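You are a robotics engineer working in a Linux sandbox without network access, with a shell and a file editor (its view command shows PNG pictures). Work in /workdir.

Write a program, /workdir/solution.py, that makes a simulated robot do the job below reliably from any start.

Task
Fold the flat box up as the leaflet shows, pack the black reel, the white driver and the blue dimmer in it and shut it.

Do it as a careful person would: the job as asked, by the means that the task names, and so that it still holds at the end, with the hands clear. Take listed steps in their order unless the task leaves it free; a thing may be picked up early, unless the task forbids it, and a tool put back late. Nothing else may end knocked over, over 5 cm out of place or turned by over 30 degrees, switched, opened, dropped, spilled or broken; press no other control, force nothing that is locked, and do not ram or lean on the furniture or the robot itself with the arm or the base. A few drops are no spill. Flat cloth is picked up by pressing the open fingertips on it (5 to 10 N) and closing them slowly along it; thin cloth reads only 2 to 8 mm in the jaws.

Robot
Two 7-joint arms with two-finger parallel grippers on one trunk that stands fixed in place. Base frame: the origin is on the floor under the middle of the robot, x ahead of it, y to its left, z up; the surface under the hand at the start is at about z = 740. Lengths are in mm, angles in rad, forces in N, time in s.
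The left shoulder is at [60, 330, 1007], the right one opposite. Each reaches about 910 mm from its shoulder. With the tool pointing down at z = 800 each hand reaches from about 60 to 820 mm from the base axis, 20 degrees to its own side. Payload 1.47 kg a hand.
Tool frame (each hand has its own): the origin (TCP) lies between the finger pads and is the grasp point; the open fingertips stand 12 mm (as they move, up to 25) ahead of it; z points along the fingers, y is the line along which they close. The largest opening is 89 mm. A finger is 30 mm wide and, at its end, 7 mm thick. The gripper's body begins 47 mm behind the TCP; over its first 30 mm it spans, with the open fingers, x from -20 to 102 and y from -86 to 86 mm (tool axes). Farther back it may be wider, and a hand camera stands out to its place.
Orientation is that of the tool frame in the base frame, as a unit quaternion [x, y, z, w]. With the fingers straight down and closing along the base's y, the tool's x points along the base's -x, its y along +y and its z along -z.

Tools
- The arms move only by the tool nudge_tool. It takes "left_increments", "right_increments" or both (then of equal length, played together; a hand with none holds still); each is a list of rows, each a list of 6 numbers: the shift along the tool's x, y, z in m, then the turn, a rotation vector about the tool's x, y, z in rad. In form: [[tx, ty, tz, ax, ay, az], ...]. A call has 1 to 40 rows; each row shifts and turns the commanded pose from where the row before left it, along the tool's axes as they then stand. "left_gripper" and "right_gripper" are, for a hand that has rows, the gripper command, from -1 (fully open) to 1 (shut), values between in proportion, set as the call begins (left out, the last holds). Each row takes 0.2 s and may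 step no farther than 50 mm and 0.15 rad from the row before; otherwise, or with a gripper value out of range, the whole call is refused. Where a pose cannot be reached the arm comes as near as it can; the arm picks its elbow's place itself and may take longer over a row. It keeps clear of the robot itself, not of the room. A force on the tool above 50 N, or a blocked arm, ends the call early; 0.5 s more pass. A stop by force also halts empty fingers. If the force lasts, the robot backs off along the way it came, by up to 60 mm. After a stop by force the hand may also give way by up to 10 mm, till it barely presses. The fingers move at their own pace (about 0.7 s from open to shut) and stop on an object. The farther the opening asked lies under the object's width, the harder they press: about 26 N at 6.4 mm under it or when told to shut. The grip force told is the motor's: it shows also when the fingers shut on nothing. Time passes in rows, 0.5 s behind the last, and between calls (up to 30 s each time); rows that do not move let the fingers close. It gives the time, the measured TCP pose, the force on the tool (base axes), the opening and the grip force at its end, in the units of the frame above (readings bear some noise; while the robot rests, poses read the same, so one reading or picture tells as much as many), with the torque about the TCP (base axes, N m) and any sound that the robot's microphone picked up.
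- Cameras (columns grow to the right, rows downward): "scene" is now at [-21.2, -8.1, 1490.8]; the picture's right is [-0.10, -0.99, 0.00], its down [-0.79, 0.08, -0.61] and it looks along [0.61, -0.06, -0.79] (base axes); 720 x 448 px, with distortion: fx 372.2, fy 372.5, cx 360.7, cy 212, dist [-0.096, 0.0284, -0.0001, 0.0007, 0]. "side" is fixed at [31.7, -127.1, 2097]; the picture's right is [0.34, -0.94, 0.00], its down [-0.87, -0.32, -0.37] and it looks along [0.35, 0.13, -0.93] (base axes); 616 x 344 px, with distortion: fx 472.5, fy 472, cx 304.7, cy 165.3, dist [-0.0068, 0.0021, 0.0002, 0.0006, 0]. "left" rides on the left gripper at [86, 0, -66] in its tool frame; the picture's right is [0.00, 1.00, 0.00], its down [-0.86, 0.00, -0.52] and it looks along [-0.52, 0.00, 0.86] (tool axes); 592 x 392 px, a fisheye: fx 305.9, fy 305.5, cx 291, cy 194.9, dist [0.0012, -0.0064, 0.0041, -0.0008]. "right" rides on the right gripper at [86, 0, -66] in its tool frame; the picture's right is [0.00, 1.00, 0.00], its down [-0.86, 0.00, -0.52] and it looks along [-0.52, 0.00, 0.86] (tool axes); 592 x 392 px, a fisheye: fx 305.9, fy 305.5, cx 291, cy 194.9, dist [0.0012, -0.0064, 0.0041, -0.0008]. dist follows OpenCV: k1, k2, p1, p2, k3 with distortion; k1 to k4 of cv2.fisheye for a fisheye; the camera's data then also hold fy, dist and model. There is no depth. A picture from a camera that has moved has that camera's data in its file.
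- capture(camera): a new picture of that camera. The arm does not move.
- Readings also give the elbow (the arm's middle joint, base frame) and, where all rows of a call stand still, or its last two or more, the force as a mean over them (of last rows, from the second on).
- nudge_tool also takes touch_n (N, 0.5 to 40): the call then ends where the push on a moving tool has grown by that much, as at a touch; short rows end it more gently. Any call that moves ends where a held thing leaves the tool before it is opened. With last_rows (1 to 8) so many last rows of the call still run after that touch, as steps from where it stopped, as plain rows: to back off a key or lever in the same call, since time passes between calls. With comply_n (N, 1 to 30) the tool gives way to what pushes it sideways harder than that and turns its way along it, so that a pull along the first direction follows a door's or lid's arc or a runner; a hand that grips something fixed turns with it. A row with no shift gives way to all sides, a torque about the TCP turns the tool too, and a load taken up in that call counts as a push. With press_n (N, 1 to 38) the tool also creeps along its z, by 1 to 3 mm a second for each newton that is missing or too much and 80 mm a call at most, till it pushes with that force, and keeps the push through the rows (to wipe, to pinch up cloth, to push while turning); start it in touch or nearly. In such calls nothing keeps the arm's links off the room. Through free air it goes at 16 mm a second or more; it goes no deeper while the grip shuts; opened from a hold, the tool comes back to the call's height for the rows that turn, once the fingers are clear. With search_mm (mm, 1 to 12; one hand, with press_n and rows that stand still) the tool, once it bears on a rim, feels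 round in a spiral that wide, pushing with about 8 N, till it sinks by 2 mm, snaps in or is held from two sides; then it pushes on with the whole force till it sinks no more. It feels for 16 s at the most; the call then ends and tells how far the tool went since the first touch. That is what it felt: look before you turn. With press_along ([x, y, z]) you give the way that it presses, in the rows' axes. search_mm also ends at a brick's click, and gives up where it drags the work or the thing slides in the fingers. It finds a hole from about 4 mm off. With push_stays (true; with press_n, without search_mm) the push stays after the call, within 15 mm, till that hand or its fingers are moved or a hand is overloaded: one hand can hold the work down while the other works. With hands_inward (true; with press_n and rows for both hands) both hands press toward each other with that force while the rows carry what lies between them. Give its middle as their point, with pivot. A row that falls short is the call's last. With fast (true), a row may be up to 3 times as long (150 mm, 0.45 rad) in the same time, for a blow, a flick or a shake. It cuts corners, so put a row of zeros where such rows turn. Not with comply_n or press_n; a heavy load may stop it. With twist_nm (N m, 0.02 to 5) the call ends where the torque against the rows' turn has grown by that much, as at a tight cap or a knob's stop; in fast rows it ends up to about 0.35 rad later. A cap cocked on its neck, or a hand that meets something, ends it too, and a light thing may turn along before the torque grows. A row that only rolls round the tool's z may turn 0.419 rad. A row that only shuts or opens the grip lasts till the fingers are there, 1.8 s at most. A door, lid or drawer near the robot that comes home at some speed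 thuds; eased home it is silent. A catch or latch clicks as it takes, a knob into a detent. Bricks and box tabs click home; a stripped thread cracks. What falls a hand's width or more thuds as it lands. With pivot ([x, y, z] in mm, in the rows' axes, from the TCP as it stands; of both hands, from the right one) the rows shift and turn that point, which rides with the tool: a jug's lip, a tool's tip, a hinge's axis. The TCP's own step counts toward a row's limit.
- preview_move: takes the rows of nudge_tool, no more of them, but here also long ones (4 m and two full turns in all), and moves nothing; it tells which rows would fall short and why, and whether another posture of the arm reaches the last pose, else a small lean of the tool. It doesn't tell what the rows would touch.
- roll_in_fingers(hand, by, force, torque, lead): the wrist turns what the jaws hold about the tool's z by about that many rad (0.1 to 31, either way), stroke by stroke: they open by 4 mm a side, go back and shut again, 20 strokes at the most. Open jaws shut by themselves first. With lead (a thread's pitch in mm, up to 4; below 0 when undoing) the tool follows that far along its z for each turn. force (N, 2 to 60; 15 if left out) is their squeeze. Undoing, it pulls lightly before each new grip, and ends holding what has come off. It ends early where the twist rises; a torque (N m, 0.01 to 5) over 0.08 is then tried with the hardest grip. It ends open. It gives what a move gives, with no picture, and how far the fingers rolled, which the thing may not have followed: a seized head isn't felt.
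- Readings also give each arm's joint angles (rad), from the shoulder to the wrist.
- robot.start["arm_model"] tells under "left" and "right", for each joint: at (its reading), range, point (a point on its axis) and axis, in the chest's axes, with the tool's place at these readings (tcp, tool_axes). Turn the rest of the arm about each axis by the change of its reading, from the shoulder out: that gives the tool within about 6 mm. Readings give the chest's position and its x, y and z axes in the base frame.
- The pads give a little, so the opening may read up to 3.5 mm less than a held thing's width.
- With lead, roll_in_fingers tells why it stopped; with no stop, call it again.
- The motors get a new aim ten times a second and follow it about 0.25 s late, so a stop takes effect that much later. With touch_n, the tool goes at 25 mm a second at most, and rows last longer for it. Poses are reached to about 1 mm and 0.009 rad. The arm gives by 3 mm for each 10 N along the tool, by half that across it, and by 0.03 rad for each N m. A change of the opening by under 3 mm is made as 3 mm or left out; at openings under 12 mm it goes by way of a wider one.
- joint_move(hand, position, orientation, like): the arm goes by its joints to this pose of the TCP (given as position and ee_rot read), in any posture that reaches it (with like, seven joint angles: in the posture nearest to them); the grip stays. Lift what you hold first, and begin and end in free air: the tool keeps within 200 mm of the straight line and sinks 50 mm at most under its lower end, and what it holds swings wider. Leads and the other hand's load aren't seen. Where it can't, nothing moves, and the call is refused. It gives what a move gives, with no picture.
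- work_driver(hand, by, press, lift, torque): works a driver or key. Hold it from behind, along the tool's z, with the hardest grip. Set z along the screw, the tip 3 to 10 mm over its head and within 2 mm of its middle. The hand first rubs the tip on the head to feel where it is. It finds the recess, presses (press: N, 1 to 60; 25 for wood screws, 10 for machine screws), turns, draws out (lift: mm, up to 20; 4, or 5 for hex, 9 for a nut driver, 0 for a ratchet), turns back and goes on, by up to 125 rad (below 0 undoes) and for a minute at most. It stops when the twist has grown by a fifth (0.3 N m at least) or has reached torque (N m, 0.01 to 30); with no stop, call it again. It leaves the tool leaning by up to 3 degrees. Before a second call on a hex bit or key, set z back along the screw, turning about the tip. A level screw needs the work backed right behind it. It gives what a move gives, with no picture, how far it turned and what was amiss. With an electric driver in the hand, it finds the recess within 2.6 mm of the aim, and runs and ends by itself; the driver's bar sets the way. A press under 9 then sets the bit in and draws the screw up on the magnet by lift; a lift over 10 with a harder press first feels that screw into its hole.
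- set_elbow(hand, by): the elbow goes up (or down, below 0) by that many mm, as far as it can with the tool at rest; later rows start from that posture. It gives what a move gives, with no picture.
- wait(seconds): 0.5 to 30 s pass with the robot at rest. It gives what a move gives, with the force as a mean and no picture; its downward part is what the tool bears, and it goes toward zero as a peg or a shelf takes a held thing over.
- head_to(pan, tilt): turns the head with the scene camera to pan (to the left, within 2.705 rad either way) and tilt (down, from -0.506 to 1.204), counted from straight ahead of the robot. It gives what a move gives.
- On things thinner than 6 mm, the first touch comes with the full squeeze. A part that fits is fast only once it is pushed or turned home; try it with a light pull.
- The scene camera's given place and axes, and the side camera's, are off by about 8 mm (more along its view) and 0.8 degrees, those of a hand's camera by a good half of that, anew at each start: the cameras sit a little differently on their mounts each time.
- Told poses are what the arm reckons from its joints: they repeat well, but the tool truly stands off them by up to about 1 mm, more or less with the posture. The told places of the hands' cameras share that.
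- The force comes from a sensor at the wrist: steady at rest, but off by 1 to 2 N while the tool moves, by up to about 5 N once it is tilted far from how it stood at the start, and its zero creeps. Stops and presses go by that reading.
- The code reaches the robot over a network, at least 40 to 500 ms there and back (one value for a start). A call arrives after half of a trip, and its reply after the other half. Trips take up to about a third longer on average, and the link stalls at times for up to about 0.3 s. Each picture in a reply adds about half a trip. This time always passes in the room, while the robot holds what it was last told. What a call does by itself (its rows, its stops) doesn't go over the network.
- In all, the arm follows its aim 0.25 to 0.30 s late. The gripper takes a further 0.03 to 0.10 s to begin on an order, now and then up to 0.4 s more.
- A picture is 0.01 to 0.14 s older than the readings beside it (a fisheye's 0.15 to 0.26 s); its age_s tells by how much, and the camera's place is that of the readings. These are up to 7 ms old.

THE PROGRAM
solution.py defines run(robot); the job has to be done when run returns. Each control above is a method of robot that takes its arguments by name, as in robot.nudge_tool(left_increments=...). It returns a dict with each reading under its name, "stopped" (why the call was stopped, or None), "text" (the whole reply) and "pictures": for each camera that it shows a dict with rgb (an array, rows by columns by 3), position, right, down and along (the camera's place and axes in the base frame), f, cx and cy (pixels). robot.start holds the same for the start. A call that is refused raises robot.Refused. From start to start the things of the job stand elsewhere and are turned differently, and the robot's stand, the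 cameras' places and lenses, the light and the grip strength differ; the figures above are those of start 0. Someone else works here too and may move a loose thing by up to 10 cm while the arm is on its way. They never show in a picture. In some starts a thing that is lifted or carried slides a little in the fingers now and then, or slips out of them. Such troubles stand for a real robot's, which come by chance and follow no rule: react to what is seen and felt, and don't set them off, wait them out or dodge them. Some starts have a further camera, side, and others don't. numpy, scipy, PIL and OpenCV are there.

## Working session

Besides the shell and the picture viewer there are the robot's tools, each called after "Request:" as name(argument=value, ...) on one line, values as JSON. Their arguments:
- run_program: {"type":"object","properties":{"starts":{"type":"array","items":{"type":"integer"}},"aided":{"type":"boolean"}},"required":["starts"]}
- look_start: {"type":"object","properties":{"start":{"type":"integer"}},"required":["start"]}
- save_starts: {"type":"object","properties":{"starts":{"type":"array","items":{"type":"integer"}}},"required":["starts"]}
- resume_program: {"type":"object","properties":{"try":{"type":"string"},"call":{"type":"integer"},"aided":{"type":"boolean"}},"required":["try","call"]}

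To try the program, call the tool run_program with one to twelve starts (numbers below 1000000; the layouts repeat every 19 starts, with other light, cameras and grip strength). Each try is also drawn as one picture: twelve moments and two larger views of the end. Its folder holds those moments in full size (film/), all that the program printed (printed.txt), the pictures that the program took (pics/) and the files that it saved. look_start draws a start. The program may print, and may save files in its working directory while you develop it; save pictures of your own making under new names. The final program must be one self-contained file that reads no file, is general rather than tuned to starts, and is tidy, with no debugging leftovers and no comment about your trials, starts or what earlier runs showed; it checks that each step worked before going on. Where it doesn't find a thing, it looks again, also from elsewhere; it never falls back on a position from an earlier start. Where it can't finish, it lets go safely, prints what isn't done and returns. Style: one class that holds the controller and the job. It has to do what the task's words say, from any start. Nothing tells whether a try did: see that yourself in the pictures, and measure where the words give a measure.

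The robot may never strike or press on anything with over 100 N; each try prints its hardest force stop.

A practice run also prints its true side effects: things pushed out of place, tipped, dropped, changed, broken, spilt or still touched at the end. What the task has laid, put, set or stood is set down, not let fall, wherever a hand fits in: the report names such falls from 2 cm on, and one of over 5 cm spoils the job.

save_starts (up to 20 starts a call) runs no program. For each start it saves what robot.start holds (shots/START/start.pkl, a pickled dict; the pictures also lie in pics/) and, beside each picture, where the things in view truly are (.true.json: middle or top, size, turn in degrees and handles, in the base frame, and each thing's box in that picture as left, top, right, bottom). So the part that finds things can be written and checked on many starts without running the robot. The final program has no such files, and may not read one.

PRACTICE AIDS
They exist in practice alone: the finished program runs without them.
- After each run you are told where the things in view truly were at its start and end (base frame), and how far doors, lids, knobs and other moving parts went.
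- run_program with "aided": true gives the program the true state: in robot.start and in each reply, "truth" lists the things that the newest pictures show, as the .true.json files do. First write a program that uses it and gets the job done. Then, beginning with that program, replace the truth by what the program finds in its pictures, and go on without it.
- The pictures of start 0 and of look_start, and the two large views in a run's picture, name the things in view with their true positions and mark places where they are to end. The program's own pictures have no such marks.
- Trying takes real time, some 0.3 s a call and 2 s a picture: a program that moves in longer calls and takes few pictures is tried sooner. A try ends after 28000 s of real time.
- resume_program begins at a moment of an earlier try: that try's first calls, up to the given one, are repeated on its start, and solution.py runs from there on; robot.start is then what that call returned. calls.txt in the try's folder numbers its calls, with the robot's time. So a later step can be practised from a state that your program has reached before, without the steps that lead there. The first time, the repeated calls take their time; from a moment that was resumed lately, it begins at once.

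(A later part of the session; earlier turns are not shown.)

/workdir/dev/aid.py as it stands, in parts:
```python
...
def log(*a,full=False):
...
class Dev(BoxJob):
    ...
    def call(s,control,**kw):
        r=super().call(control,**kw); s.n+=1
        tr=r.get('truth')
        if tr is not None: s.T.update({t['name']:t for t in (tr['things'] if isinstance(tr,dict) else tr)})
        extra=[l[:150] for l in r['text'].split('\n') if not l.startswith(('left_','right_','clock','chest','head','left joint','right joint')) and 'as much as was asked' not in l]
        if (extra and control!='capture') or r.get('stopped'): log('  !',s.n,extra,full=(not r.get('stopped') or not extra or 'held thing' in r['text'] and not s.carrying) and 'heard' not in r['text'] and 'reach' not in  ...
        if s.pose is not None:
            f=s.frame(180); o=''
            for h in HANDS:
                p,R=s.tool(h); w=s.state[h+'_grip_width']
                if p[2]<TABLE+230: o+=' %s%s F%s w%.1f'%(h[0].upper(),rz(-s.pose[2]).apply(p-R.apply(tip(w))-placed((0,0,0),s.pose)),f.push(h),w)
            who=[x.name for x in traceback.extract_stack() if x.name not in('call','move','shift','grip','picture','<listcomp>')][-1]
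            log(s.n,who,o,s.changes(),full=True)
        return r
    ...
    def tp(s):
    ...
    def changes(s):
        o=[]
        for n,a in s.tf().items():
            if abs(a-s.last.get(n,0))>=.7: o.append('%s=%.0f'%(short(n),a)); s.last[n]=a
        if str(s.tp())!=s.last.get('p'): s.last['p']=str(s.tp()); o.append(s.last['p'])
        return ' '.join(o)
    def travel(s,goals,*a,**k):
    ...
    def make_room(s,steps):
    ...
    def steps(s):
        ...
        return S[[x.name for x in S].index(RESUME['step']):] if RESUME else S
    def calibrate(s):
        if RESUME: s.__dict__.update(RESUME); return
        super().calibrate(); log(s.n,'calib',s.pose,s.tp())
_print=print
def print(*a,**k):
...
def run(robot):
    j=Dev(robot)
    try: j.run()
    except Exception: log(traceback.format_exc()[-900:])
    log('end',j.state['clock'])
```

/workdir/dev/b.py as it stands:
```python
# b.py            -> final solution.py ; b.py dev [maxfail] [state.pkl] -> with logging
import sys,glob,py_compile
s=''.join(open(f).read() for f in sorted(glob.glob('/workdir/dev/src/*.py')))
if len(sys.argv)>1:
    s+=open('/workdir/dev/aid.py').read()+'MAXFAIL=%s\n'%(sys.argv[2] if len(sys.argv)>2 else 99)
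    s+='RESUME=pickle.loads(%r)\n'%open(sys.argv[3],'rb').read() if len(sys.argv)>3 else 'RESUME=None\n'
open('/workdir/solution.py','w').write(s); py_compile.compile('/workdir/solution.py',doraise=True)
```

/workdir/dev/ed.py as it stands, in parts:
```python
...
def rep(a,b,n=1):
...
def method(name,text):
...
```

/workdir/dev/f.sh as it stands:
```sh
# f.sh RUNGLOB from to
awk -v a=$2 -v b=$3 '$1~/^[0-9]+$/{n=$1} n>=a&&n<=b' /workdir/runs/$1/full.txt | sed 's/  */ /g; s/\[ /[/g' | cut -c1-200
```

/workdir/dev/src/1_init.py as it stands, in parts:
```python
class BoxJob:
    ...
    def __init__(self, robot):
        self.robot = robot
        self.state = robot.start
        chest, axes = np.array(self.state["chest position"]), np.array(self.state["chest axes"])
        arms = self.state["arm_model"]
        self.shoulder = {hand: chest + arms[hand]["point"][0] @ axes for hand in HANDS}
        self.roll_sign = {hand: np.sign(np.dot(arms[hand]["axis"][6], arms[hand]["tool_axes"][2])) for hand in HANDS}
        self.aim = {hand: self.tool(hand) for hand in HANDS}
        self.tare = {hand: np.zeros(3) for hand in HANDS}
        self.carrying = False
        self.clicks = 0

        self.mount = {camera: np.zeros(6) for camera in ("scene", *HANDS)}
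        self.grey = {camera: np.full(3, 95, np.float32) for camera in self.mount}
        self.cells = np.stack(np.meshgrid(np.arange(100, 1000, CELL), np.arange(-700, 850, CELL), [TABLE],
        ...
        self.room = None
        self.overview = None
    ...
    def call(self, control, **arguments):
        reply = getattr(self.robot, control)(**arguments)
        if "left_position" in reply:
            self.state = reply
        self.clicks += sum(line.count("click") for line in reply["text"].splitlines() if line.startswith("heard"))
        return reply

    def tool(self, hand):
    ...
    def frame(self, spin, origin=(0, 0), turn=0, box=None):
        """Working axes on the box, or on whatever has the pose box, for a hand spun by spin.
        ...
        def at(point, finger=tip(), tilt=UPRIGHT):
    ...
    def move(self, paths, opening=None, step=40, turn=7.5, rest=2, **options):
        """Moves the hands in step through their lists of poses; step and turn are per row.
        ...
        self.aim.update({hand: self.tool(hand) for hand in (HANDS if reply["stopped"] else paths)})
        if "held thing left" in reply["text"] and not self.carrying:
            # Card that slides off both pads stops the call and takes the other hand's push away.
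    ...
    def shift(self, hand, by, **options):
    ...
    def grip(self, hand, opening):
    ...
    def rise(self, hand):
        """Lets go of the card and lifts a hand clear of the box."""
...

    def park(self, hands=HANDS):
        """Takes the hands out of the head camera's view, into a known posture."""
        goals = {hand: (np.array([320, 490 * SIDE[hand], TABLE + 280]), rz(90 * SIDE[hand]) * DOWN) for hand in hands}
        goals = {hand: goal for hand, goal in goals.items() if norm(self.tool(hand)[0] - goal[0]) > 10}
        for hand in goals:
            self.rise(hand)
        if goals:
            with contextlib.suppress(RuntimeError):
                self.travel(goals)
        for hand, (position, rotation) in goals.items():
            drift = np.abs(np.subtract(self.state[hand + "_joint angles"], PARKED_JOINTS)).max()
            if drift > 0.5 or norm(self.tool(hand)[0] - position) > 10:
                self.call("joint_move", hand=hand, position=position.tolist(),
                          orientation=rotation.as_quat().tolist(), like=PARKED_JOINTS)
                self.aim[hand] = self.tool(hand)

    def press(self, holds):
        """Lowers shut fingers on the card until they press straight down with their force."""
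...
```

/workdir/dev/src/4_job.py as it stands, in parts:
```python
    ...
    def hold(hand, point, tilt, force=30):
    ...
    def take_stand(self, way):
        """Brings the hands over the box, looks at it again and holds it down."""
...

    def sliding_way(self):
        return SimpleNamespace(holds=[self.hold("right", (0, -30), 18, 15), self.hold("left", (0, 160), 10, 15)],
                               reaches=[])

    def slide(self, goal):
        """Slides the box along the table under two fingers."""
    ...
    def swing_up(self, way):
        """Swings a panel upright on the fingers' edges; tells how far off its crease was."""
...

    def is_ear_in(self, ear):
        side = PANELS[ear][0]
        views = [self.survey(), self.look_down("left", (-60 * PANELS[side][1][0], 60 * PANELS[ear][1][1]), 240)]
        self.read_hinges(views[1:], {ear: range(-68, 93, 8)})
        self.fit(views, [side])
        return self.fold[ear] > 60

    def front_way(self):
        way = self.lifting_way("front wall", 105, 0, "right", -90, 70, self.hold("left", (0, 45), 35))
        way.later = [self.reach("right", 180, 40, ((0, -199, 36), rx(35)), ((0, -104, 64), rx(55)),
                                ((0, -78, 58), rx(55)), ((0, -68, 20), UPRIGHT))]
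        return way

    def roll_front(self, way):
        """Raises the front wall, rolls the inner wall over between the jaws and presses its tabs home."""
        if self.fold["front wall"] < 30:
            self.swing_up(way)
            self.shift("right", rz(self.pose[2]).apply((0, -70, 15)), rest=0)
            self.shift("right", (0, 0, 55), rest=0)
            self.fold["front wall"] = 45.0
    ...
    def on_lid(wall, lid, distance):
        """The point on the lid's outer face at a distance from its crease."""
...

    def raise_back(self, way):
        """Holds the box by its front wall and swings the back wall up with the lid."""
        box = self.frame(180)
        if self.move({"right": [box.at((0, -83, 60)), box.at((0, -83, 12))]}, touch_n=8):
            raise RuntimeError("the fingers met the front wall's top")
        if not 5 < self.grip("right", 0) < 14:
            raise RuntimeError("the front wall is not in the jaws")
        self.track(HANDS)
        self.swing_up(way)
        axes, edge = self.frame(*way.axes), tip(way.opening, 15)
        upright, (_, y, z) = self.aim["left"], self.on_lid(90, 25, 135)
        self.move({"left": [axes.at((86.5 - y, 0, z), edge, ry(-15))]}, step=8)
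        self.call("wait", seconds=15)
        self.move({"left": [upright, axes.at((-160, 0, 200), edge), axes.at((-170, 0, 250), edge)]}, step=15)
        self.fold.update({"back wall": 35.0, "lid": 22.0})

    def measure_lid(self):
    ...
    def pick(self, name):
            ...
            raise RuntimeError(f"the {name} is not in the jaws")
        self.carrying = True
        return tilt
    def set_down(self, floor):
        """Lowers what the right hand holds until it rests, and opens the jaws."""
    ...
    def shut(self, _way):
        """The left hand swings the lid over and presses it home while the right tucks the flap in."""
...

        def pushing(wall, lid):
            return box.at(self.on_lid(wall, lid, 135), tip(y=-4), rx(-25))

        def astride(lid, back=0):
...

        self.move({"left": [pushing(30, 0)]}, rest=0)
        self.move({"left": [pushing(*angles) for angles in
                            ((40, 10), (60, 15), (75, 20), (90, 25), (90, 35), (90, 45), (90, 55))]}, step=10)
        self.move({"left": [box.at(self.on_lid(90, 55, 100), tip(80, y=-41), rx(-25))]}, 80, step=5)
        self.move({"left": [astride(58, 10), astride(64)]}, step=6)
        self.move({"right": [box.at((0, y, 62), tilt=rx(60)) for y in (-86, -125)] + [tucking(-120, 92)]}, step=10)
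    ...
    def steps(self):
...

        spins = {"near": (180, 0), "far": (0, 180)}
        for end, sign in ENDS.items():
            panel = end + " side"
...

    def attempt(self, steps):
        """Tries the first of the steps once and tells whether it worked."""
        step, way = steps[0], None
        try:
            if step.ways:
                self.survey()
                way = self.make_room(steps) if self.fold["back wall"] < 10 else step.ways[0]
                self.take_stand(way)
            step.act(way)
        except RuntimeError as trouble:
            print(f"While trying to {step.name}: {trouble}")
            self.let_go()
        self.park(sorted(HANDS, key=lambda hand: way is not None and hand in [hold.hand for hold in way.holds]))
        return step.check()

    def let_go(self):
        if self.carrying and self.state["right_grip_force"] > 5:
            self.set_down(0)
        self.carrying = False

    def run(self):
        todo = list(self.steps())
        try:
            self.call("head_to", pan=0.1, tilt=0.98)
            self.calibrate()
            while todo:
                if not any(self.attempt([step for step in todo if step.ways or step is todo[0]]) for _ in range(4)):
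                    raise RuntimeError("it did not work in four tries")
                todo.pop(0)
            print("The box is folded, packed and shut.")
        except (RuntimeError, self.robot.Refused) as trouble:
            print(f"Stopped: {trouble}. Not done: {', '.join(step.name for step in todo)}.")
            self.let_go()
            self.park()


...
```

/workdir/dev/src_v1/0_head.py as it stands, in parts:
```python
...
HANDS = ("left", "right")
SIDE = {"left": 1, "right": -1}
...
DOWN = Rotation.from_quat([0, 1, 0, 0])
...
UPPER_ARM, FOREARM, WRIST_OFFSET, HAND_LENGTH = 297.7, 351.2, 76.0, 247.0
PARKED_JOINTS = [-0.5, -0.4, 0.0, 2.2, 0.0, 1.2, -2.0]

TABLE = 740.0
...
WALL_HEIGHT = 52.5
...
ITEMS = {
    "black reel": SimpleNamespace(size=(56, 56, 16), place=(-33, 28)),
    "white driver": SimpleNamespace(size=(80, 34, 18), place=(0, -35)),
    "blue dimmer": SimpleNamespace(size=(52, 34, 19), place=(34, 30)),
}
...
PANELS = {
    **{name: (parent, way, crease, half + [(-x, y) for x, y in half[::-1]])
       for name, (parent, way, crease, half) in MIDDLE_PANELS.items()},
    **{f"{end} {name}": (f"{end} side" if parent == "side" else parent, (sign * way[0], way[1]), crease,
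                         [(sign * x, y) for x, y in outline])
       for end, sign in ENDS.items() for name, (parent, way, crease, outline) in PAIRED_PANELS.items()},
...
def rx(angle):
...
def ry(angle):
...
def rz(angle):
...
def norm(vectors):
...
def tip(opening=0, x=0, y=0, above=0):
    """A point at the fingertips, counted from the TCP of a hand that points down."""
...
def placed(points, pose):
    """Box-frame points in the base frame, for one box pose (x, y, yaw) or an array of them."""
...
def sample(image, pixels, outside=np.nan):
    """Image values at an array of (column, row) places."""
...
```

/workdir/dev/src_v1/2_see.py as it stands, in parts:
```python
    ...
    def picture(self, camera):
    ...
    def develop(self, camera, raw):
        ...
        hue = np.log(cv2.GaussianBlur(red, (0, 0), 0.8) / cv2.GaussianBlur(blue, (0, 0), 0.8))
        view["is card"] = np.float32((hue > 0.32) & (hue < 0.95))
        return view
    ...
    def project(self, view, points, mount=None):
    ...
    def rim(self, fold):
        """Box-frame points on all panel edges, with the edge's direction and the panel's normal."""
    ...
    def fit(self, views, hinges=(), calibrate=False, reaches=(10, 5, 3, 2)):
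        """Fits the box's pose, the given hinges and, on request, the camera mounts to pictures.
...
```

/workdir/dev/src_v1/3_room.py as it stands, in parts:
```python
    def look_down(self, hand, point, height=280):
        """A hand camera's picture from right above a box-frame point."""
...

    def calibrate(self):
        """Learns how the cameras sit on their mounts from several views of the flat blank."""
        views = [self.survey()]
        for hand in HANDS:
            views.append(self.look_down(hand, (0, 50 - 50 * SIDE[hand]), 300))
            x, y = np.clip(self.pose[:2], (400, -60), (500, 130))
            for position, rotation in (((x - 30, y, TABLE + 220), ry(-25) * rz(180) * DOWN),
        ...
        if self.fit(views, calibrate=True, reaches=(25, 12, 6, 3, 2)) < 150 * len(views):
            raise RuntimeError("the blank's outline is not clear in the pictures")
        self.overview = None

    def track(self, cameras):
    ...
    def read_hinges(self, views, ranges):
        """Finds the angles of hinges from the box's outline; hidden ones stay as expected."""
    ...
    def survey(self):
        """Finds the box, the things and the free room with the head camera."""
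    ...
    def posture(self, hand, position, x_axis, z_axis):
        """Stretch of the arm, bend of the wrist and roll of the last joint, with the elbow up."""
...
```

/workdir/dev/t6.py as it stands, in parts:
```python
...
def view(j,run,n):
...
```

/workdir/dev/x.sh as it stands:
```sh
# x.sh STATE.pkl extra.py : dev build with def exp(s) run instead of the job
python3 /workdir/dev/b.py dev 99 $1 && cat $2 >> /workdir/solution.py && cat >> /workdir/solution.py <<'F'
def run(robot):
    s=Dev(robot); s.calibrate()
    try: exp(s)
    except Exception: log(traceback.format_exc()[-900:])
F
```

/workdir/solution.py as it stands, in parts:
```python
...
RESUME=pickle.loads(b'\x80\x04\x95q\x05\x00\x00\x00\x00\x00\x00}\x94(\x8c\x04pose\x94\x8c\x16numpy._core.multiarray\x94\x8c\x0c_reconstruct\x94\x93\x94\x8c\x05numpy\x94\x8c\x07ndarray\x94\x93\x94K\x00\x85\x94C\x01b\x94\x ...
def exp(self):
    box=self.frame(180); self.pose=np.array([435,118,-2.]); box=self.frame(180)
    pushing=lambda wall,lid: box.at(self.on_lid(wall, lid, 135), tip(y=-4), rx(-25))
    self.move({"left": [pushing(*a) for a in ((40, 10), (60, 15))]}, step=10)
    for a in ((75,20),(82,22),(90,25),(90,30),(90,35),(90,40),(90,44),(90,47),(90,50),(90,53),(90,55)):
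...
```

```bash
cd /workdir/dev && cat > p.py <<'E'
from ed import *
rep('PARKED_JOINTS = [-0.5, -0.4, 0.0, 2.2, 0.0, 1.2, -2.0]\n','''PARKED = {"left": (390, 470, 1160), "right": (420, -300, 1160)}
PARKED_JOINTS = {"left": [-0.4, -0.34, 0, 1.83, 0, 1.66, -1.97], "right": [0.08, -0.34, 0, 1.83, 0, 1.66, -1.49]}
''')
method('park','''
    def park(self, hands=HANDS):
        """Lifts the hands out of the head camera's view, into a known posture."""
        goals = {hand: (np.array(PARKED[hand], float), rz(90 * SIDE[hand]) * DOWN) for hand in hands
                 if norm(self.tool(hand)[0] - PARKED[hand]) > 10}
        for hand in goals:
            self.rise(hand)
        if goals:
            with contextlib.suppress(RuntimeError):
                self.travel(goals)
        for hand, (position, rotation) in goals.items():
            drift = np.abs(np.subtract(self.state[hand + "_joint angles"], PARKED_JOINTS[hand])).max()
            if drift > 0.5 or norm(self.tool(hand)[0] - position) > 10:
                self.call("joint_move", hand=hand, position=position.tolist(),
                          orientation=rotation.as_quat().tolist(), like=PARKED_JOINTS[hand])
                self.aim[hand] = self.tool(hand)
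''')
rep('''        reply = getattr(self.robot, control)(**arguments)
''','''        try:
            reply = getattr(self.robot, control)(**arguments)
        except self.robot.Refused as refusal:
            raise RuntimeError(f"{control} was refused: {refusal}") from refusal
''')
rep('''        view["is card"] = np.float32((hue > 0.32) & (hue < 0.95))''','''        view["is card"] = np.float32((hue > 0.32) & (hue < 0.95) & (cv2.medianBlur(red.copy(), 5) > 0.45))''')
method('sliding_way','''
    def sliding_way(self):
        return SimpleNamespace(holds=[self.hold("right", (0, 0), 15, 15), self.hold("left", (0, 180), 10, 15)],
                               reaches=[])
''')
method('is_ear_in','''
    def is_ear_in(self, ear):
        """An ear shows in the box's outline while it is out; once in, its cut edge is a dark line on the card."""
        side = PANELS[ear][0]
        views = [self.survey(), self.look_down("left", (0, 130 if "back" in ear else -20), 240)]
        self.read_hinges(views[1:], {ear: range(-68, 93, 8)})
        self.fit(views, [side])
        red = views[1]["colour"][..., 0]
        lines = cv2.GaussianBlur(np.log(cv2.morphologyEx(red, cv2.MORPH_CLOSE, np.ones((9, 9))) / red), (0, 0), 1.5)

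        def darkness(angle):
            points = self.rim({**self.fold, ear: angle})[0][self.owner == ear]
            top = points[points[:, 2] > points[:, 2].max() - 4]
            return np.median(sample(lines, self.project(views[1], placed(top, self.pose)), 0))

        if self.fold[ear] > 10:
            self.fold[ear] = max(range(11, 108, 3), key=darkness)
        return self.fold[ear] > 80
''')
method('raise_back','''
    def raise_back(self, way):
        """Holds the box by its front wall, swings the lid up and presses the back wall against the ears."""
        box = self.frame(180)
        if self.move({"right": [box.at((0, -83, 60)), box.at((0, -83, 12))]}, touch_n=8):
            raise RuntimeError("the fingers met the front wall's top")
        if not 5 < self.grip("right", 0) < 14:
            raise RuntimeError("the front wall is not in the jaws")
        self.swing_up(way)
        axes, edge = self.frame(*way.axes), tip(way.opening, 15)
        path = [self.aim["left"]] + [axes.at((x, 0, z), edge, ry(-20)) for x, z in ((6, 160), (0, 70), (-2, 42))]
        self.move({"left": path}, step=8)
        self.call("wait", seconds=15)
        self.move({"left": path[::-1] + [axes.at((-160, 0, 200), edge), axes.at((-170, 0, 250), edge)]}, step=15)
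        self.fold.update({"back wall": 48.0, "lid": 18.0})
''')
rep('''        def pushing(wall, lid):
            return box.at(self.on_lid(wall, lid, 135), tip(y=-4), rx(-25))
''','''        def pushing(wall, lid, distance):
            return box.at(self.on_lid(wall, lid, distance), tip(y=-4), rx(-25))
''')
rep('''        self.move({"left": [pushing(30, 0)]}, rest=0)
        self.move({"left": [pushing(*angles) for angles in
                            ((40, 10), (60, 15), (75, 20), (90, 25), (90, 35), (90, 45), (90, 55))]}, step=10)
        self.move({"left": [box.at(self.on_lid(90, 55, 100), tip(80, y=-41), rx(-25))]}, 80, step=5)
''','''        self.move({"left": [pushing(30, 0, 135)]}, rest=0)
        self.move({"left": [pushing(*stop) for stop in ((40, 10, 135), (60, 15, 135), (75, 20, 135), (90, 22, 135),
                                                        (90, 25, 35))]}, step=10)
        if self.move({"left": [pushing(90, 40, 45), pushing(90, 55, 55), pushing(90, 55, 80)]}, touch_n=20):
            raise RuntimeError("the wings do not enter the box")
        self.move({"left": [box.at(self.on_lid(90, 55, 80), tip(80, y=-41), rx(-25))]}, 80, step=5)
''')
method('attempt','''
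    def attempt(self, steps):
        """Tries the first of the steps once and tells whether it worked."""
        step, way = steps[0], None
        try:
            if step.ways:
                self.survey()
                way = self.make_room(steps) if self.fold["back wall"] < 10 else step.ways[0]
                self.take_stand(way)
            step.act(way)
        except RuntimeError as trouble:
            print(f"While trying to {step.name}: {trouble}")
        for _ in range(3):
            try:
                self.let_go([hold.hand for hold in way.holds] if way else [])
                return step.check()
            except RuntimeError as trouble:
                print(f"After trying to {step.name}: {trouble}")
        raise RuntimeError("the work cannot be checked")
''')
method('let_go','''
    def let_go(self, last=()):
        """Puts a carried thing back where it was taken from and parks the hands, those named last."""
        if self.taken_from and self.state["right_grip_force"] > 5:
            self.shift("right", (0, 0, TABLE + WALL_HEIGHT + 40 - self.tool("right")[0][2]), step=12)
            position, rotation = self.taken_from
            self.travel({"right": (np.r_[position[:2], self.aim["right"][0][2]], rotation)}, step=25)
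            self.set_down(0)
        self.taken_from = None
        self.park(sorted(HANDS, key=lambda hand: hand in last))
''')
rep('self.carrying = False','self.taken_from = None',None)
rep('self.carrying = True','self.taken_from = self.aim["right"]')
rep('not self.carrying','not self.taken_from')
method('run','''
    def run(self):
        todo = list(self.steps())
        try:
            while todo:
                if not any(self.attempt([step for step in todo if step.ways or step is todo[0]]) for _ in range(4)):
                    raise RuntimeError("it did not work in four tries")
                todo.pop(0)
            self.park()
            print("The box is folded, packed and shut.")
        except RuntimeError as trouble:
            print(f"Stopped: {trouble}. Not done: {', '.join(step.name for step in todo) or 'parking the hands'}.")
            with contextlib.suppress(RuntimeError):
                self.let_go()
''')
rep('''        spins = {"near": (180, 0), "far": (0, 180)}
''','''        yield step("measure the blank", [], self.calibrate, lambda: self.calibrated)
        spins = {"near": (180, 0), "far": (0, 180)}
''')
rep('''    def calibrate(self):
        """Learns how the cameras sit on their mounts from several views of the flat blank."""
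''','''    def calibrate(self, _way):
        """Learns how the cameras sit on their mounts from several views of the flat blank."""
        self.call("head_to", pan=0.1, tilt=0.98)
''')
rep('''not clear in the pictures")
        self.overview = None
''','''not clear in the pictures")
        self.calibrated, self.overview = True, None
''')
rep('''        self.grey = {camera''','''        self.calibrated = False
        self.grey = {camera''')
rep('(400, -60), (500, 130)','(400, -10), (500, 130)')
s=open('aid.py').read()
s=s.replace("not s.carrying","not s.taken_from").replace("'left joint','right joint'))","'left joint','right joint','hardest','stops so'))")
s=s.replace('''    def calibrate(s):
        if RESUME: s.__dict__.update(RESUME); return
        super().calibrate(); log(s.n,'calib',s.pose,s.tp())
''','''    def __init__(s,r):
        super().__init__(r); s.__dict__.update(RESUME or {}); s.ey=0
    def track(s,c):
        b=s.pose
        try: super().track(c)
        finally: log(s.n,'TRACK',b-s.tp(),s.pose-s.tp(),full=True)
''').replace("        tr=r.get('truth')\n","        tr=r.get('truth')\n        if s.state['right_elbow'][1]<s.ey: s.ey,s.en=s.state['right_elbow'][1],s.n\n")
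s=s.replace("log('end',j.state['clock'])","log('end',j.state['clock'],'elbow',j.ey,j.en)").replace("    except Exception: log(","    except SystemError: pass\n    except Exception: log(")
s=s.replace("        if str(s.tp())","""        for n in ITEMS:
            t=s.T.get(n)
            if t and np.abs(np.subtract(t['centre'],s.last.get(n,0))).max()>1.5: s.last[n]=t['centre']; o.append('%s%s/%.0f'%(n[-4:],np.int32(t['centre']),t['yaw']))
        if str(s.tp())""")
open('aid.py','w').write(s)
s=open('x.sh').read().replace('s=Dev(robot); s.calibrate()','s=Dev(robot)'); open('x.sh','w').write(s)
E
python3 p.py && python3 b.py dev 2 && cat > l.sh <<'E'
for d in $(ls -d /workdir/runs/* | tail -${1:-1}); do echo; echo "== $(basename $d)"; cut -c1-230 $d/log.txt | sed 's/  */ /g; s/\[ /[/g; s/^[0-9]*-//; s/\(slide\).*/\1/; s/ $//' | tr '\n' '|'; done
E
```

```text
(no output)
```

Request:
run_program(starts=[8,0,1,3], aided=true)

```text
start 8: the program ran to its end; ended at 1301 s after 537 calls; force stops 0; side effects: none; picture: runs/034_start8/film.png
truly, at the start (base frame, mm): flat box middle [485.0, 221.0, 741.0], turned 21.0 degrees; black reel middle [461.0, -184.0, 748.0], turned 150.0 degrees; flat box inside top [484.0, 223.0, 743.0], turned 21.0 degrees; white driver middle [448.0, -22.0, 749.0], turned -168.0 degrees; blue dimmer middle [703.0, -60.0, 749.0], turned -64.0 degrees; flat box left back ear middle [346.0, 287.0, 741.0], turned to 0.0 degrees (shut 90.0, open 0.0); flat box left side middle [386.0, 183.0, 741.0], turned to 0.0 degrees (shut 90.0, open 0.0); flat box back wall middle [445.0, 325.0, 741.0], turned to -0.0 degrees (shut 90.0, open 0.0); flat box left front ear middle [426.0, 78.0, 741.0], turned to -0.0 degrees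 (shut 90.0, open 0.0); flat box left lid wing middle [316.0, 393.0, 741.0], turned to 0.0 degrees (shut 90.0, open 0.0); flat box inner wall middle [544.0, 66.0, 741.0], turned to -0.0 degrees (shut 90.0, open 0.0); flat box lid middle [407.0, 424.0, 741.0], turned to -0.0 degrees (shut 90.0, open 0.0); flat box wall top middle [535.0, 91.0, 741.0], turned to -0.0 degrees (shut 90.0, open 0.0); flat box right back ear middle [544.0, 363.0, 741.0], turned to 0.0 degrees (shut 90.0, open 0.0); flat box front wall middle [525.0, 117.0, 741.0], turned to -0.0 degrees (shut 90.0, open 0.0); flat box right side middle [584.0, 259.0, 741.0], turned to -0.0 degrees (shut 90.0, open 0.0)
truly, at the end (base frame, mm): flat box middle [585.0, -48.0, 741.0], turned 15.0 degrees; black reel middle [472.0, -293.0, 748.0], turned 154.0 degrees; flat box inside top [585.0, -47.0, 743.0], turned 15.0 degrees; white driver middle [421.0, -322.0, 749.0], turned 160.0 degrees; blue dimmer middle [703.0, -60.0, 749.0], turned -64.0 degrees; flat box wall top middle [607.0, -129.0, 790.0], turned to 92.4 degrees (shut 90.0, open 0.0); flat box inner wall middle [606.0, -125.0, 766.0], turned to 86.7 degrees (shut 90.0, open 0.0); flat box front wall middle [608.0, -132.0, 766.0], turned to 89.4 degrees (shut 90.0, open 0.0); flat box left front ear middle [557.0, -142.0, 766.0], turned to 89.6 degrees (shut 90.0, open 0.0); flat box right front ear middle [657.0, -116.0, 765.0], turned to 89.6 degrees (shut 90.0, open 0.0); flat box left side middle [507.0, -69.0, 766.0], turned to 90.4 degrees (shut 90.0, open 0.0); flat box right side middle [663.0, -27.0, 766.0], turned to 91.5 degrees (shut 90.0, open 0.0); flat box left back ear middle [512.0, 16.0, 766.0], turned to 94.3 degrees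 (shut 90.0, open 0.0); flat box right back ear middle [616.0, 44.0, 765.0], turned to 93.0 degrees (shut 90.0, open 0.0); flat box back wall middle [557.0, 58.0, 750.0], turned to 20.8 degrees (shut 90.0, open 0.0); flat box left lid wing middle [471.0, 89.0, 841.0], turned to 96.6 degrees (shut 90.0, open 0.0)
truly, parts that move: flat box left back ear turns from 90 (shut) to 0 (open) degrees: 0 at the start, -70.9 to 165 on the way, 94.3 at the end; flat box left side turns from 90 (shut) to 0 (open) degrees: 0 at the start, 0 to 158.4 on the way, 90.4 at the end; flat box back wall turns from 90 (shut) to 0 (open) degrees: -0 at the start, -0.8 to 47 on the way, 20.8 at the end; flat box left front ear turns from 90 (shut) to 0 (open) degrees: -0 at the start, -71 to 162.5 on the way, 89.6 at the end; flat box left lid wing turns from 90 (shut) to 0 (open) degrees: 0 at the start, 0 to 164.3 on the way, 96.6 at the end; flat box inner wall turns from 90 (shut) to 0 (open) degrees: -0 at the start, -0 to 108.8 on the way, 86.7 at the end; flat box lid turns from 90 (shut) to 0 (open) degrees: -0 at the start, -0.1 to 73.4 on the way, 36.8 at the end; flat box wall top turns from 90 (shut) to 0 (open) degrees: -0 at the start, -0 to 98.5 on the way, 92.4 at the end
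While trying to pack the black reel: the black reel is not in the jaws
While trying to pack the black reel: the black reel is not in the jaws
While trying to pack the black reel: the black reel is not in the jaws

start 0: the program ran to its end; ended at 1275 s after 573 calls; force stops 0; side effects: none; picture: runs/034_start0/film.png
truly, at the start (base frame, mm): flat box middle [503.0, 103.0, 741.0], turned 34.0 degrees; black reel middle [529.0, -162.0, 748.0], turned -102.0 degrees; flat box inside top [503.0, 105.0, 743.0], turned 34.0 degrees; white driver middle [731.0, -273.0, 749.0], turned 161.0 degrees; blue dimmer middle [632.0, -182.0, 749.0], turned -84.0 degrees; flat box back wall middle [442.0, 196.0, 741.0], turned to -0.0 degrees (shut 90.0, open 0.0); flat box left back ear middle [354.0, 136.0, 741.0], turned to 0.0 degrees (shut 90.0, open 0.0); flat box left side middle [415.0, 44.0, 741.0], turned to 0.0 degrees (shut 90.0, open 0.0); flat box right back ear middle [530.0, 254.0, 741.0], turned to 0.0 degrees (shut 90.0, open 0.0); flat box right side middle [592.0, 162.0, 741.0], turned to -0.0 degrees (shut 90.0, open 0.0); flat box lid middle [383.0, 284.0, 741.0], turned to -0.0 degrees (shut 90.0, open 0.0); flat box left lid wing middle [301.0, 233.0, 741.0], turned to 0.0 degrees (shut 90.0, open 0.0); flat box front wall middle [565.0, 11.0, 741.0], turned to -0.0 degrees (shut 90.0, open 0.0); flat box left front ear middle [478.0, -49.0, 741.0], turned to -0.0 degrees (shut 90.0, open 0.0); flat box right lid wing middle [461.0, 340.0, 741.0], turned to 0.0 degrees (shut 90.0, open 0.0); flat box wall top middle [581.0, -12.0, 741.0], turned to -0.0 degrees (shut 90.0, open 0.0)
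truly, at the end (base frame, mm): flat box middle [491.0, 96.0, 742.0], turned -8.0 degrees; black reel middle [529.0, -162.0, 748.0], turned -102.0 degrees; flat box inside top [491.0, 97.0, 743.0], turned -8.0 degrees; white driver middle [731.0, -273.0, 749.0], turned 161.0 degrees; blue dimmer middle [632.0, -182.0, 749.0], turned -84.0 degrees; flat box left lid wing middle [446.0, 324.0, 760.0], turned to 92.3 degrees (shut 90.0, open 0.0); flat box lid middle [521.0, 311.0, 741.0], turned to -0.0 degrees (shut 90.0, open 0.0); flat box lid flap middle [535.0, 411.0, 742.0], turned to 0.0 degrees (shut 90.0, open 0.0); flat box right lid wing middle [616.0, 301.0, 742.0], turned to 0.1 degrees (shut 90.0, open 0.0); flat box back wall middle [506.0, 206.0, 742.0], turned to 0.0 degrees (shut 90.0, open 0.0); flat box left back ear middle [449.0, 184.0, 766.0], turned to 93.8 degrees (shut 90.0, open 0.0); flat box right back ear middle [555.0, 169.0, 765.0], turned to 93.1 degrees (shut 90.0, open 0.0); flat box left side middle [410.0, 107.0, 766.0], turned to 90.4 degrees (shut 90.0, open 0.0); flat box right side middle [571.0, 84.0, 766.0], turned to 91.5 degrees (shut 90.0, open 0.0); white tray middle [560.0, 628.0, 753.0], turned -90.0 degrees; flat box wall top middle [479.0, 13.0, 790.0], turned to 92.4 degrees (shut 90.0, open 0.0)
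truly, parts that move: flat box back wall turns from 90 (shut) to 0 (open) degrees: -0 at the start, -0.8 to -0 on the way, 0 at the end; flat box left back ear turns from 90 (shut) to 0 (open) degrees: 0 at the start, -71 to 165 on the way, 93.8 at the end; flat box left side turns from 90 (shut) to 0 (open) degrees: 0 at the start, 0 to 158.4 on the way, 90.4 at the end; flat box right back ear turns from 90 (shut) to 0 (open) degrees: 0 at the start, -76.9 to 162.4 on the way, 93.1 at the end; flat box right side turns from 90 (shut) to 0 (open) degrees: -0 at the start, -0 to 160.3 on the way, 91.5 at the end; flat box lid turns from 90 (shut) to 0 (open) degrees: -0 at the start, -0 to 0.6 on the way, -0 at the end; flat box left lid wing turns from 90 (shut) to 0 (open) degrees: 0 at the start, 0 to 160.2 on the way, 92.3 at the end; flat box front wall turns from 90 (shut) to 0 (open) degrees: -0 at the start, -0 to 90.7 on the way, 89.4 at the end
While trying to fold up the far wing: there is no room for the hands
While trying to fold up the far wing: there is no room for the hands

start 1: the program ran to its end; ended at 1393 s after 597 calls; force stops 0; side effects: none; picture: runs/034_start1/film.png
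truly, at the start (base frame, mm): flat box middle [441.0, 150.0, 741.0], turned 38.0 degrees; black reel middle [597.0, -192.0, 748.0], turned -163.0 degrees; flat box inside top [440.0, 151.0, 743.0], turned 38.0 degrees; white driver middle [440.0, -182.0, 749.0], turned 159.0 degrees; blue dimmer middle [323.0, -46.0, 749.0], turned -60.0 degrees; flat box back wall middle [373.0, 238.0, 741.0], turned to -0.0 degrees (shut 90.0, open 0.0); flat box right side middle [525.0, 215.0, 741.0], turned to -0.0 degrees (shut 90.0, open 0.0); flat box left side middle [357.0, 85.0, 741.0], turned to 0.0 degrees (shut 90.0, open 0.0); flat box right back ear middle [457.0, 302.0, 741.0], turned to 0.0 degrees (shut 90.0, open 0.0); flat box left back ear middle [289.0, 172.0, 741.0], turned to 0.0 degrees (shut 90.0, open 0.0); flat box front wall middle [509.0, 62.0, 741.0], turned to -0.0 degrees (shut 90.0, open 0.0); box leaflet middle [703.0, 209.0, 873.0], turned -80.0 degrees; flat box wall top middle [526.0, 40.0, 741.0], turned to -0.0 degrees (shut 90.0, open 0.0); flat box right front ear middle [593.0, 126.0, 741.0], turned to -0.0 degrees (shut 90.0, open 0.0); flat box left front ear middle [426.0, -4.0, 741.0], turned to -0.0 degrees (shut 90.0, open 0.0); flat box lid middle [308.0, 322.0, 741.0], turned to -0.0 degrees (shut 90.0, open 0.0)
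truly, at the end (base frame, mm): flat box middle [531.0, -28.0, 741.0], turned 24.0 degrees; black reel middle [489.0, -12.0, 751.0], turned -140.0 degrees; flat box inside top [531.0, -26.0, 743.0], turned 24.0 degrees; white driver middle [543.0, -57.0, 752.0], turned 24.0 degrees; blue dimmer middle [548.0, 17.0, 752.0], turned 24.0 degrees; flat box wall top middle [565.0, -104.0, 790.0], turned to 92.0 degrees (shut 90.0, open 0.0); flat box inner wall middle [563.0, -101.0, 766.0], turned to 87.2 degrees (shut 90.0, open 0.0); flat box front wall middle [566.0, -107.0, 766.0], turned to 89.4 degrees (shut 90.0, open 0.0); flat box left front ear middle [518.0, -125.0, 765.0], turned to 89.6 degrees (shut 90.0, open 0.0); flat box right front ear middle [612.0, -83.0, 765.0], turned to 89.6 degrees (shut 90.0, open 0.0); flat box left side middle [457.0, -60.0, 766.0], turned to 91.5 degrees (shut 90.0, open 0.0); flat box right side middle [605.0, 5.0, 766.0], turned to 91.5 degrees (shut 90.0, open 0.0); flat box left back ear middle [450.0, 26.0, 765.0], turned to 92.8 degrees (shut 90.0, open 0.0); flat box left lid wing middle [399.0, 85.0, 847.0], turned to 93.8 degrees (shut 90.0, open 0.0); flat box right back ear middle [547.0, 69.0, 765.0], turned to 92.1 degrees (shut 90.0, open 0.0); flat box right lid wing middle [538.0, 146.0, 847.0], turned to 95.0 degrees (shut 90.0, open 0.0)
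truly, parts that move: flat box back wall turns from 90 (shut) to 0 (open) degrees: -0 at the start, -0.8 to 63.4 on the way, 61.6 at the end; flat box right side turns from 90 (shut) to 0 (open) degrees: -0 at the start, -0 to 160.1 on the way, 91.5 at the end; flat box left side turns from 90 (shut) to 0 (open) degrees: 0 at the start, 0 to 158.5 on the way, 91.5 at the end; flat box right back ear turns from 90 (shut) to 0 (open) degrees: 0 at the start, -76.2 to 160.4 on the way, 92.1 at the end; flat box left back ear turns from 90 (shut) to 0 (open) degrees: 0 at the start, -71.2 to 163.1 on the way, 92.8 at the end; flat box front wall turns from 90 (shut) to 0 (open) degrees: -0 at the start, -0 to 90.6 on the way, 89.4 at the end; flat box wall top turns from 90 (shut) to 0 (open) degrees: -0 at the start, -0 to 98.7 on the way, 92 at the end; flat box right front ear turns from 90 (shut) to 0 (open) degrees: -0 at the start, -76.3 to 160.7 on the way, 89.6 at the end
While trying to shut the lid: the wings do not enter the box
While trying to shut the lid: the wings do not enter the box

start 3: the program ran to its end; ended at 1269 s after 446 calls; force stops 0; side effects: none; picture: runs/034_start3/film.png
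truly, at the start (base frame, mm): flat box middle [585.0, -3.0, 741.0], turned 2.0 degrees; black reel middle [512.0, -359.0, 748.0], turned -20.0 degrees; flat box inside top [585.0, -2.0, 743.0], turned 2.0 degrees; white driver middle [634.0, -277.0, 749.0], turned 106.0 degrees; blue dimmer middle [721.0, -249.0, 749.0], turned 7.0 degrees; flat box left back ear middle [474.0, 103.0, 741.0], turned to 0.0 degrees (shut 90.0, open 0.0); flat box left side middle [478.0, -7.0, 741.0], turned to 0.0 degrees (shut 90.0, open 0.0); flat box back wall middle [580.0, 108.0, 741.0], turned to -0.0 degrees (shut 90.0, open 0.0); flat box left lid wing middle [480.0, 213.0, 741.0], turned to 0.0 degrees (shut 90.0, open 0.0); flat box lid middle [576.0, 214.0, 741.0], turned to 0.0 degrees (shut 90.0, open 0.0); flat box left front ear middle [483.0, -120.0, 741.0], turned to -0.0 degrees (shut 90.0, open 0.0); flat box front wall middle [589.0, -114.0, 741.0], turned to -0.0 degrees (shut 90.0, open 0.0); flat box right back ear middle [686.0, 112.0, 741.0], turned to 0.0 degrees (shut 90.0, open 0.0); flat box right side middle [691.0, 1.0, 741.0], turned to 0.0 degrees (shut 90.0, open 0.0); flat box wall top middle [590.0, -142.0, 741.0], turned to -0.0 degrees (shut 90.0, open 0.0); flat box right lid wing middle [672.0, 221.0, 741.0], turned to 0.0 degrees (shut 90.0, open 0.0)
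truly, at the end (base frame, mm): flat box middle [581.0, -76.0, 741.0], turned 12.0 degrees; black reel middle [543.0, -56.0, 751.0], turned -8.0 degrees; flat box inside top [580.0, -74.0, 743.0], turned 12.0 degrees; white driver middle [633.0, -278.0, 749.0], turned 107.0 degrees; blue dimmer middle [721.0, -249.0, 749.0], turned 7.0 degrees; flat box wall top middle [597.0, -158.0, 791.0], turned to 89.7 degrees (shut 90.0, open 0.0); flat box inner wall middle [597.0, -154.0, 766.0], turned to 89.5 degrees (shut 90.0, open 0.0); flat box front wall middle [598.0, -161.0, 766.0], turned to 89.4 degrees (shut 90.0, open 0.0); flat box left front ear middle [546.0, -168.0, 766.0], turned to 89.6 degrees (shut 90.0, open 0.0); flat box right front ear middle [648.0, -147.0, 765.0], turned to 89.6 degrees (shut 90.0, open 0.0); flat box left side middle [501.0, -92.0, 766.0], turned to 90.5 degrees (shut 90.0, open 0.0); flat box right side middle [660.0, -60.0, 766.0], turned to 91.5 degrees (shut 90.0, open 0.0); flat box left back ear middle [512.0, -6.0, 766.0], turned to 92.6 degrees (shut 90.0, open 0.0); flat box right back ear middle [617.0, 15.0, 765.0], turned to 93.0 degrees (shut 90.0, open 0.0); flat box left lid wing middle [475.0, 62.0, 847.0], turned to 94.5 degrees (shut 90.0, open 0.0); flat box back wall middle [559.0, 31.0, 753.0], turned to 27.0 degrees (shut 90.0, open 0.0)
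truly, parts that move: flat box left back ear turns from 90 (shut) to 0 (open) degrees: 0 at the start, -71.4 to 161.4 on the way, 92.6 at the end; flat box left side turns from 90 (shut) to 0 (open) degrees: 0 at the start, 0 to 158.6 on the way, 90.5 at the end; flat box back wall turns from 90 (shut) to 0 (open) degrees: -0 at the start, -0.8 to 58.6 on the way, 27 at the end; flat box left lid wing turns from 90 (shut) to 0 (open) degrees: 0 at the start, 0 to 161 on the way, 94.5 at the end; flat box lid turns from 90 (shut) to 0 (open) degrees: 0 at the start, 0 to 66.7 on the way, 32.9 at the end; flat box left front ear turns from 90 (shut) to 0 (open) degrees: -0 at the start, -71.5 to 162.7 on the way, 89.6 at the end; flat box front wall turns from 90 (shut) to 0 (open) degrees: -0 at the start, -1.8 to 90.7 on the way, 89.4 at the end; flat box right back ear turns from 90 (shut) to 0 (open) degrees: 0 at the start, -76.6 to 162.5 on the way, 93 at the end
While trying to pack the black reel: the black reel is not in the jaws
While trying to pack the white driver: stopped in row 5 (right hand): the held thing left the tool; the commanded pose is now the measured one
```

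```bash
cd /workdir && sh dev/l.sh 4
```

```text
== 034_start0
25 blank|54 side NS93/95 NFE-37/-40 NBE-39/-40|86 side FS95/96 FFE-47/-44 FBE-45/-44|110 ear FS89/90 FBE92/93|134 ear NS88/90 NBE92/94|136 slide|153 slide|169 slide|185 slide|223 ear FS91/92 FFE95/93|246 ear NS89/90 NFE95/92|301 over FAILED FW55/52 WT34/55 IW95/61 NFE95/89 FFE95/90| ! 328 ['heard: click, click']|347 over FW87/89 WT85/92 IW95/87|377 wing NWg90/92|379 slide|393 slide|408 slide|425 slide|441 slide|456 slide|PRINT While trying to fold up the far wing: there is no room for the hands|474 wing FAILED FWg1/0|476 slide|492 slide|507 slide|523 slide|539 slide|555 slide|PRINT While trying to fold up the far wing: there is no room for the hands|573 wing FAILED|end 1275.1 elbow -489.9 1|
== 034_start1
24 blank|55 side NS94/95 NFE-38/-40 NBE-38/-40|88 side FS95/96 FFE-47/-44 FBE-45/-44|110 ear FS89/90 FBE89/92|132 ear NS88/89 NBE92/93|134 slide|150 slide|166 slide|206 ear FS91/92 FFE95/92|230 ear NS91/92 NFE95/93|232 slide|302 over FAILED FW52/51 WT34/57 IW76/48| ! 333 ['heard: click, click']|347 over FW87/89 WT85/88 IW95/91 NFE95/90 FFE95/90|349 slide|395 wing NWg92/94|397 slide|442 wing FWg94/95|471 flap F45/45|497 wall BW28/27 L31/32 F45/51|517 reel|537 driver|557 dimmer|PRINT While trying to shut the lid: the wings do not enter the box|577 lid FAILED WT85/91 IW95/88 BW28/63 L31/60 F48/51|PRINT While trying to shut the lid: the wings do not enter the box|597 lid FAILED WT85/92 IW95/87|end 1393.2 elbow -542.0 226|
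== 034_start3
23 blank|55 side NS94/95 NFE-38/-41 NBE-39/-41|57 slide|103 side FS95/96 FFE-46/-44 FBE35/-44|123 ear FAILED IW0/1 FBE-12/-13|143 ear FS87/88 FBE92/93|164 ear NS88/90 NBE92/93|188 ear FS91/92 FFE95/93|212 ear NFE95/93| ! 252 ['heard: click, click']|267 over FW88/89 WT85/90 IW95/89 NS88/90 NFE95/90 FFE95/90|269 slide|312 wing NWg92/95|343 wing FWg94/96|373 flap F43/46|400 wall BW25/27 L35/33 F43/52|PRINT While trying to pack the black reel: the black reel is not in the jaws|413 reel FAILED|433 reel| ! 441 ['stopped in row 5 (right hand): the held thing left the tool; the commanded pose is now the measured one']|PRINT While trying to pack the white driver: stopped in row 5 (right hand): the held thing left the tool; the commanded pose is now the measured one|446 driver FAILED|end 1268.1 elbow -507.0 208|
== 034_start8
24 blank|25 slide|73 side NS94/95 NFE-38/-40 NBE-40/-40|107 side FS95/96 FFE-46/-44 FBE-44/-44|109 slide|125 slide|163 ear FS89/90 FBE92/93|165 slide|200 ear NS89/90 NBE92/94|215 slide|233 slide|272 ear FS91/92 FFE92/92|296 ear NFE92/93|298 slide| ! 351 ['heard: click, click']|367 over FW88/89 WT85/93 IW95/86 NFE92/90 FFE92/90|399 wing NWg95/97|401 slide|444 wing FWg94/96|472 flap F44/44|498 wall BW20/21 L38/37 F44/51|PRINT While trying to pack the black reel: the black reel is not in the jaws|511 reel FAILED|PRINT While trying to pack the black reel: the black reel is not in the jaws|524 reel FAILED|PRINT While trying to pack the black reel: the black reel is not in the jaws|537 reel FAILED|end 1300.9 elbow -528.0 292|
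```

```bash
cd /workdir && sh dev/f.sh 034_start8 478 510 | grep -v "^ J\|TRACK\|rise"; grep slide runs/034_start0/log.txt | sed 's/  */ /g'| head -8
```

```text
478 track L[0.8 358.1 110.3] F[-0.2 0.1 0.2] w69.5 R[0. -83.8 108.2] F[-0. -0. -0.] w30.0 
479 raise_back L[-0.1 359.2 110.3] F[-0.4 0.1 0.1] w69.5 R[-1. -83.3 11.8] F[-0.1 -0.1 -0.1] w30.0 
480 raise_back L[-0.1 359.2 110.3] F[-0. -0. -0.1] w69.5 R[0.2 -82.6 11.8] F[0.1 -0.1 -0. ] w9.5 IW=87 [585. -48. 15.]
481 get_under L[1.8 359.6 4.7] F[-0. -0. 0.1] w69.5 R[0.2 -82.5 11.8] F[-0.1 -0.1 -0.1] w9.5 
482 get_under L[2.9 359.3 0.5] F[0.3 -1. -2.8] w69.9 R[0.1 -82.6 11.8] F[0.2 -0.1 -0. ] w9.1 
483 get_under L[2.1 317. 1. ] F[0. -4.2 -2. ] w69.5 R[0.2 -84.2 11.7] F[0.5 3.4 -0.2] w9.1 F=91 [586. -50. 15.]
484 get_under L[2.2 315.2 1.1] F[-0.4 -6.2 -1.7] w69.9 R[0.2 -86. 11.4] F[0.6 5.2 -0.1] w9.1 FW=90 [586. -51. 15.]
485 get_under L[2.4 314.6 0.9] F[-0.1 -7.6 -3.7] w69.9 R[0.3 -86.4 11.5] F[0.5 5.5 -0.2] w9.1 [586. -52. 15.]
486 get_under L[1.9 313.6 3.7] F[-1.3 -5.8 -0.2] w69.9 R[0.6 -87.3 11.5] F[0.3 5.7 -0.2] w9.1 L=2 F=89 [587. -53. 15.]
487 get_under L[-2.1 314. 4.6] F[-0. -6.4 -0.6] w69.5 R[0.6 -87.6 11.7] F[-0.6 6.3 -0.7] w9.5 L=3
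488 swing_up L[-0.2 178.5 173.3] F[-0.3 -0.3 0.3] w69.5 R[0.6 -82.5 11.6] F[0.4 0.5 -0.1] w9.1 L=46 F=52 [585. -48. 15.]
489 swing_up L[-0.6 99.4 184.4] F[-0.3 0.2 -0.1] w69.5 R[0.5 -82.6 11.6] F[0.1 0.5 -0.1] w9.1 L=56
490 raise_back L[2.6 105. 41.7] F[-0.9 -4.1 -5.9] w77.9 R[0.6 -88.1 11.5] F[0.7 6.3 -0.1] w9.1 NBE=104 BW=44 L=73 FBE=101 [587. -53. 15.]
491 raise_back L[1.6 104.7 40.6] F[-0.3 -4. -5.3] w77.1 R[0.9 -87. 11.4] F[1.9 5.6 -0.3] w9.5 NBE=109 BW=47 L=72 FBE=103 [587. -52. 15.]
492 raise_back R[0.7 -82.5 11.7] F[-0. -0. -0.4] w9.1 NBE=94 BW=21 FBE=93 [585. -48. 15.]
495 travel 
496 measure_lid 
497 travel 
498 look_down 
472-498 wall BW20/21 L38/37 F44/51
499 travel 
500 survey 
501 travel R[-168.6 -185.6 96.9] F[-0.2 -0.6 -0.4] w88.9 
502 pick R[-168.6 -185.6 96.9] F[-0. -0. -0.] w88.9 
503 pick R[-168.2 -188.3 71.4] F[0.3 0.3 -0.3] w74.1 
504 pick R[-168.3 -187. 13.9] F[1.2 -1.4 -3.9] w74.9 
505 pick R[-167.5 -188.8 8.9] F[0. -2.7 -5.5] w49.8 reel[472 -280 748]/157 iver[423 -316 749]/169
506 pick R[-167.7 -187.3 14.9] F[0. 0.8 -1.4] w73.7 
PRINT While trying to pack the black reel: the black reel is not in the jaws
508 travel 
509 survey 
510 travel R[-12.5 -52.6 173. ] F[0.1 0.3 0.6] w88.9 
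136 slide [506.5 104.2 35.3] -> [482.5 92.2 -12. ]
153 slide [499.2 97.6 10.9] -> [483.2 97.6 -12. ]
169 slide [494.3 97.7 -2.2] -> [478.3 97.7 -12. ]
185 slide [489.5 96.7 -5.4] -> [481.5 96.7 -12. ]
379 slide [490.4 96.6 -9.1] -> [490.4 96.6 0. ]
393 slide [491. 96.6 -9. ] -> [491. 96.6 0. ]
408 slide [491. 96.5 -9. ] -> [491. 96.5 0. ]
425 slide [491.1 96.6 -8.9] -> [491.1 96.6 0. ]
```

```bash
cd /workdir && cat > dev/x1.py <<'E'
def exp(self):
    self.picture('scene'); self.picture('right'); self.picture('left')
    for n in ('flat box back wall','flat box lid'): log(self.T[n])
E
sh dev/x.sh runs/034_start8/state_472.pkl dev/x1.py
```

```text
(no output)
```

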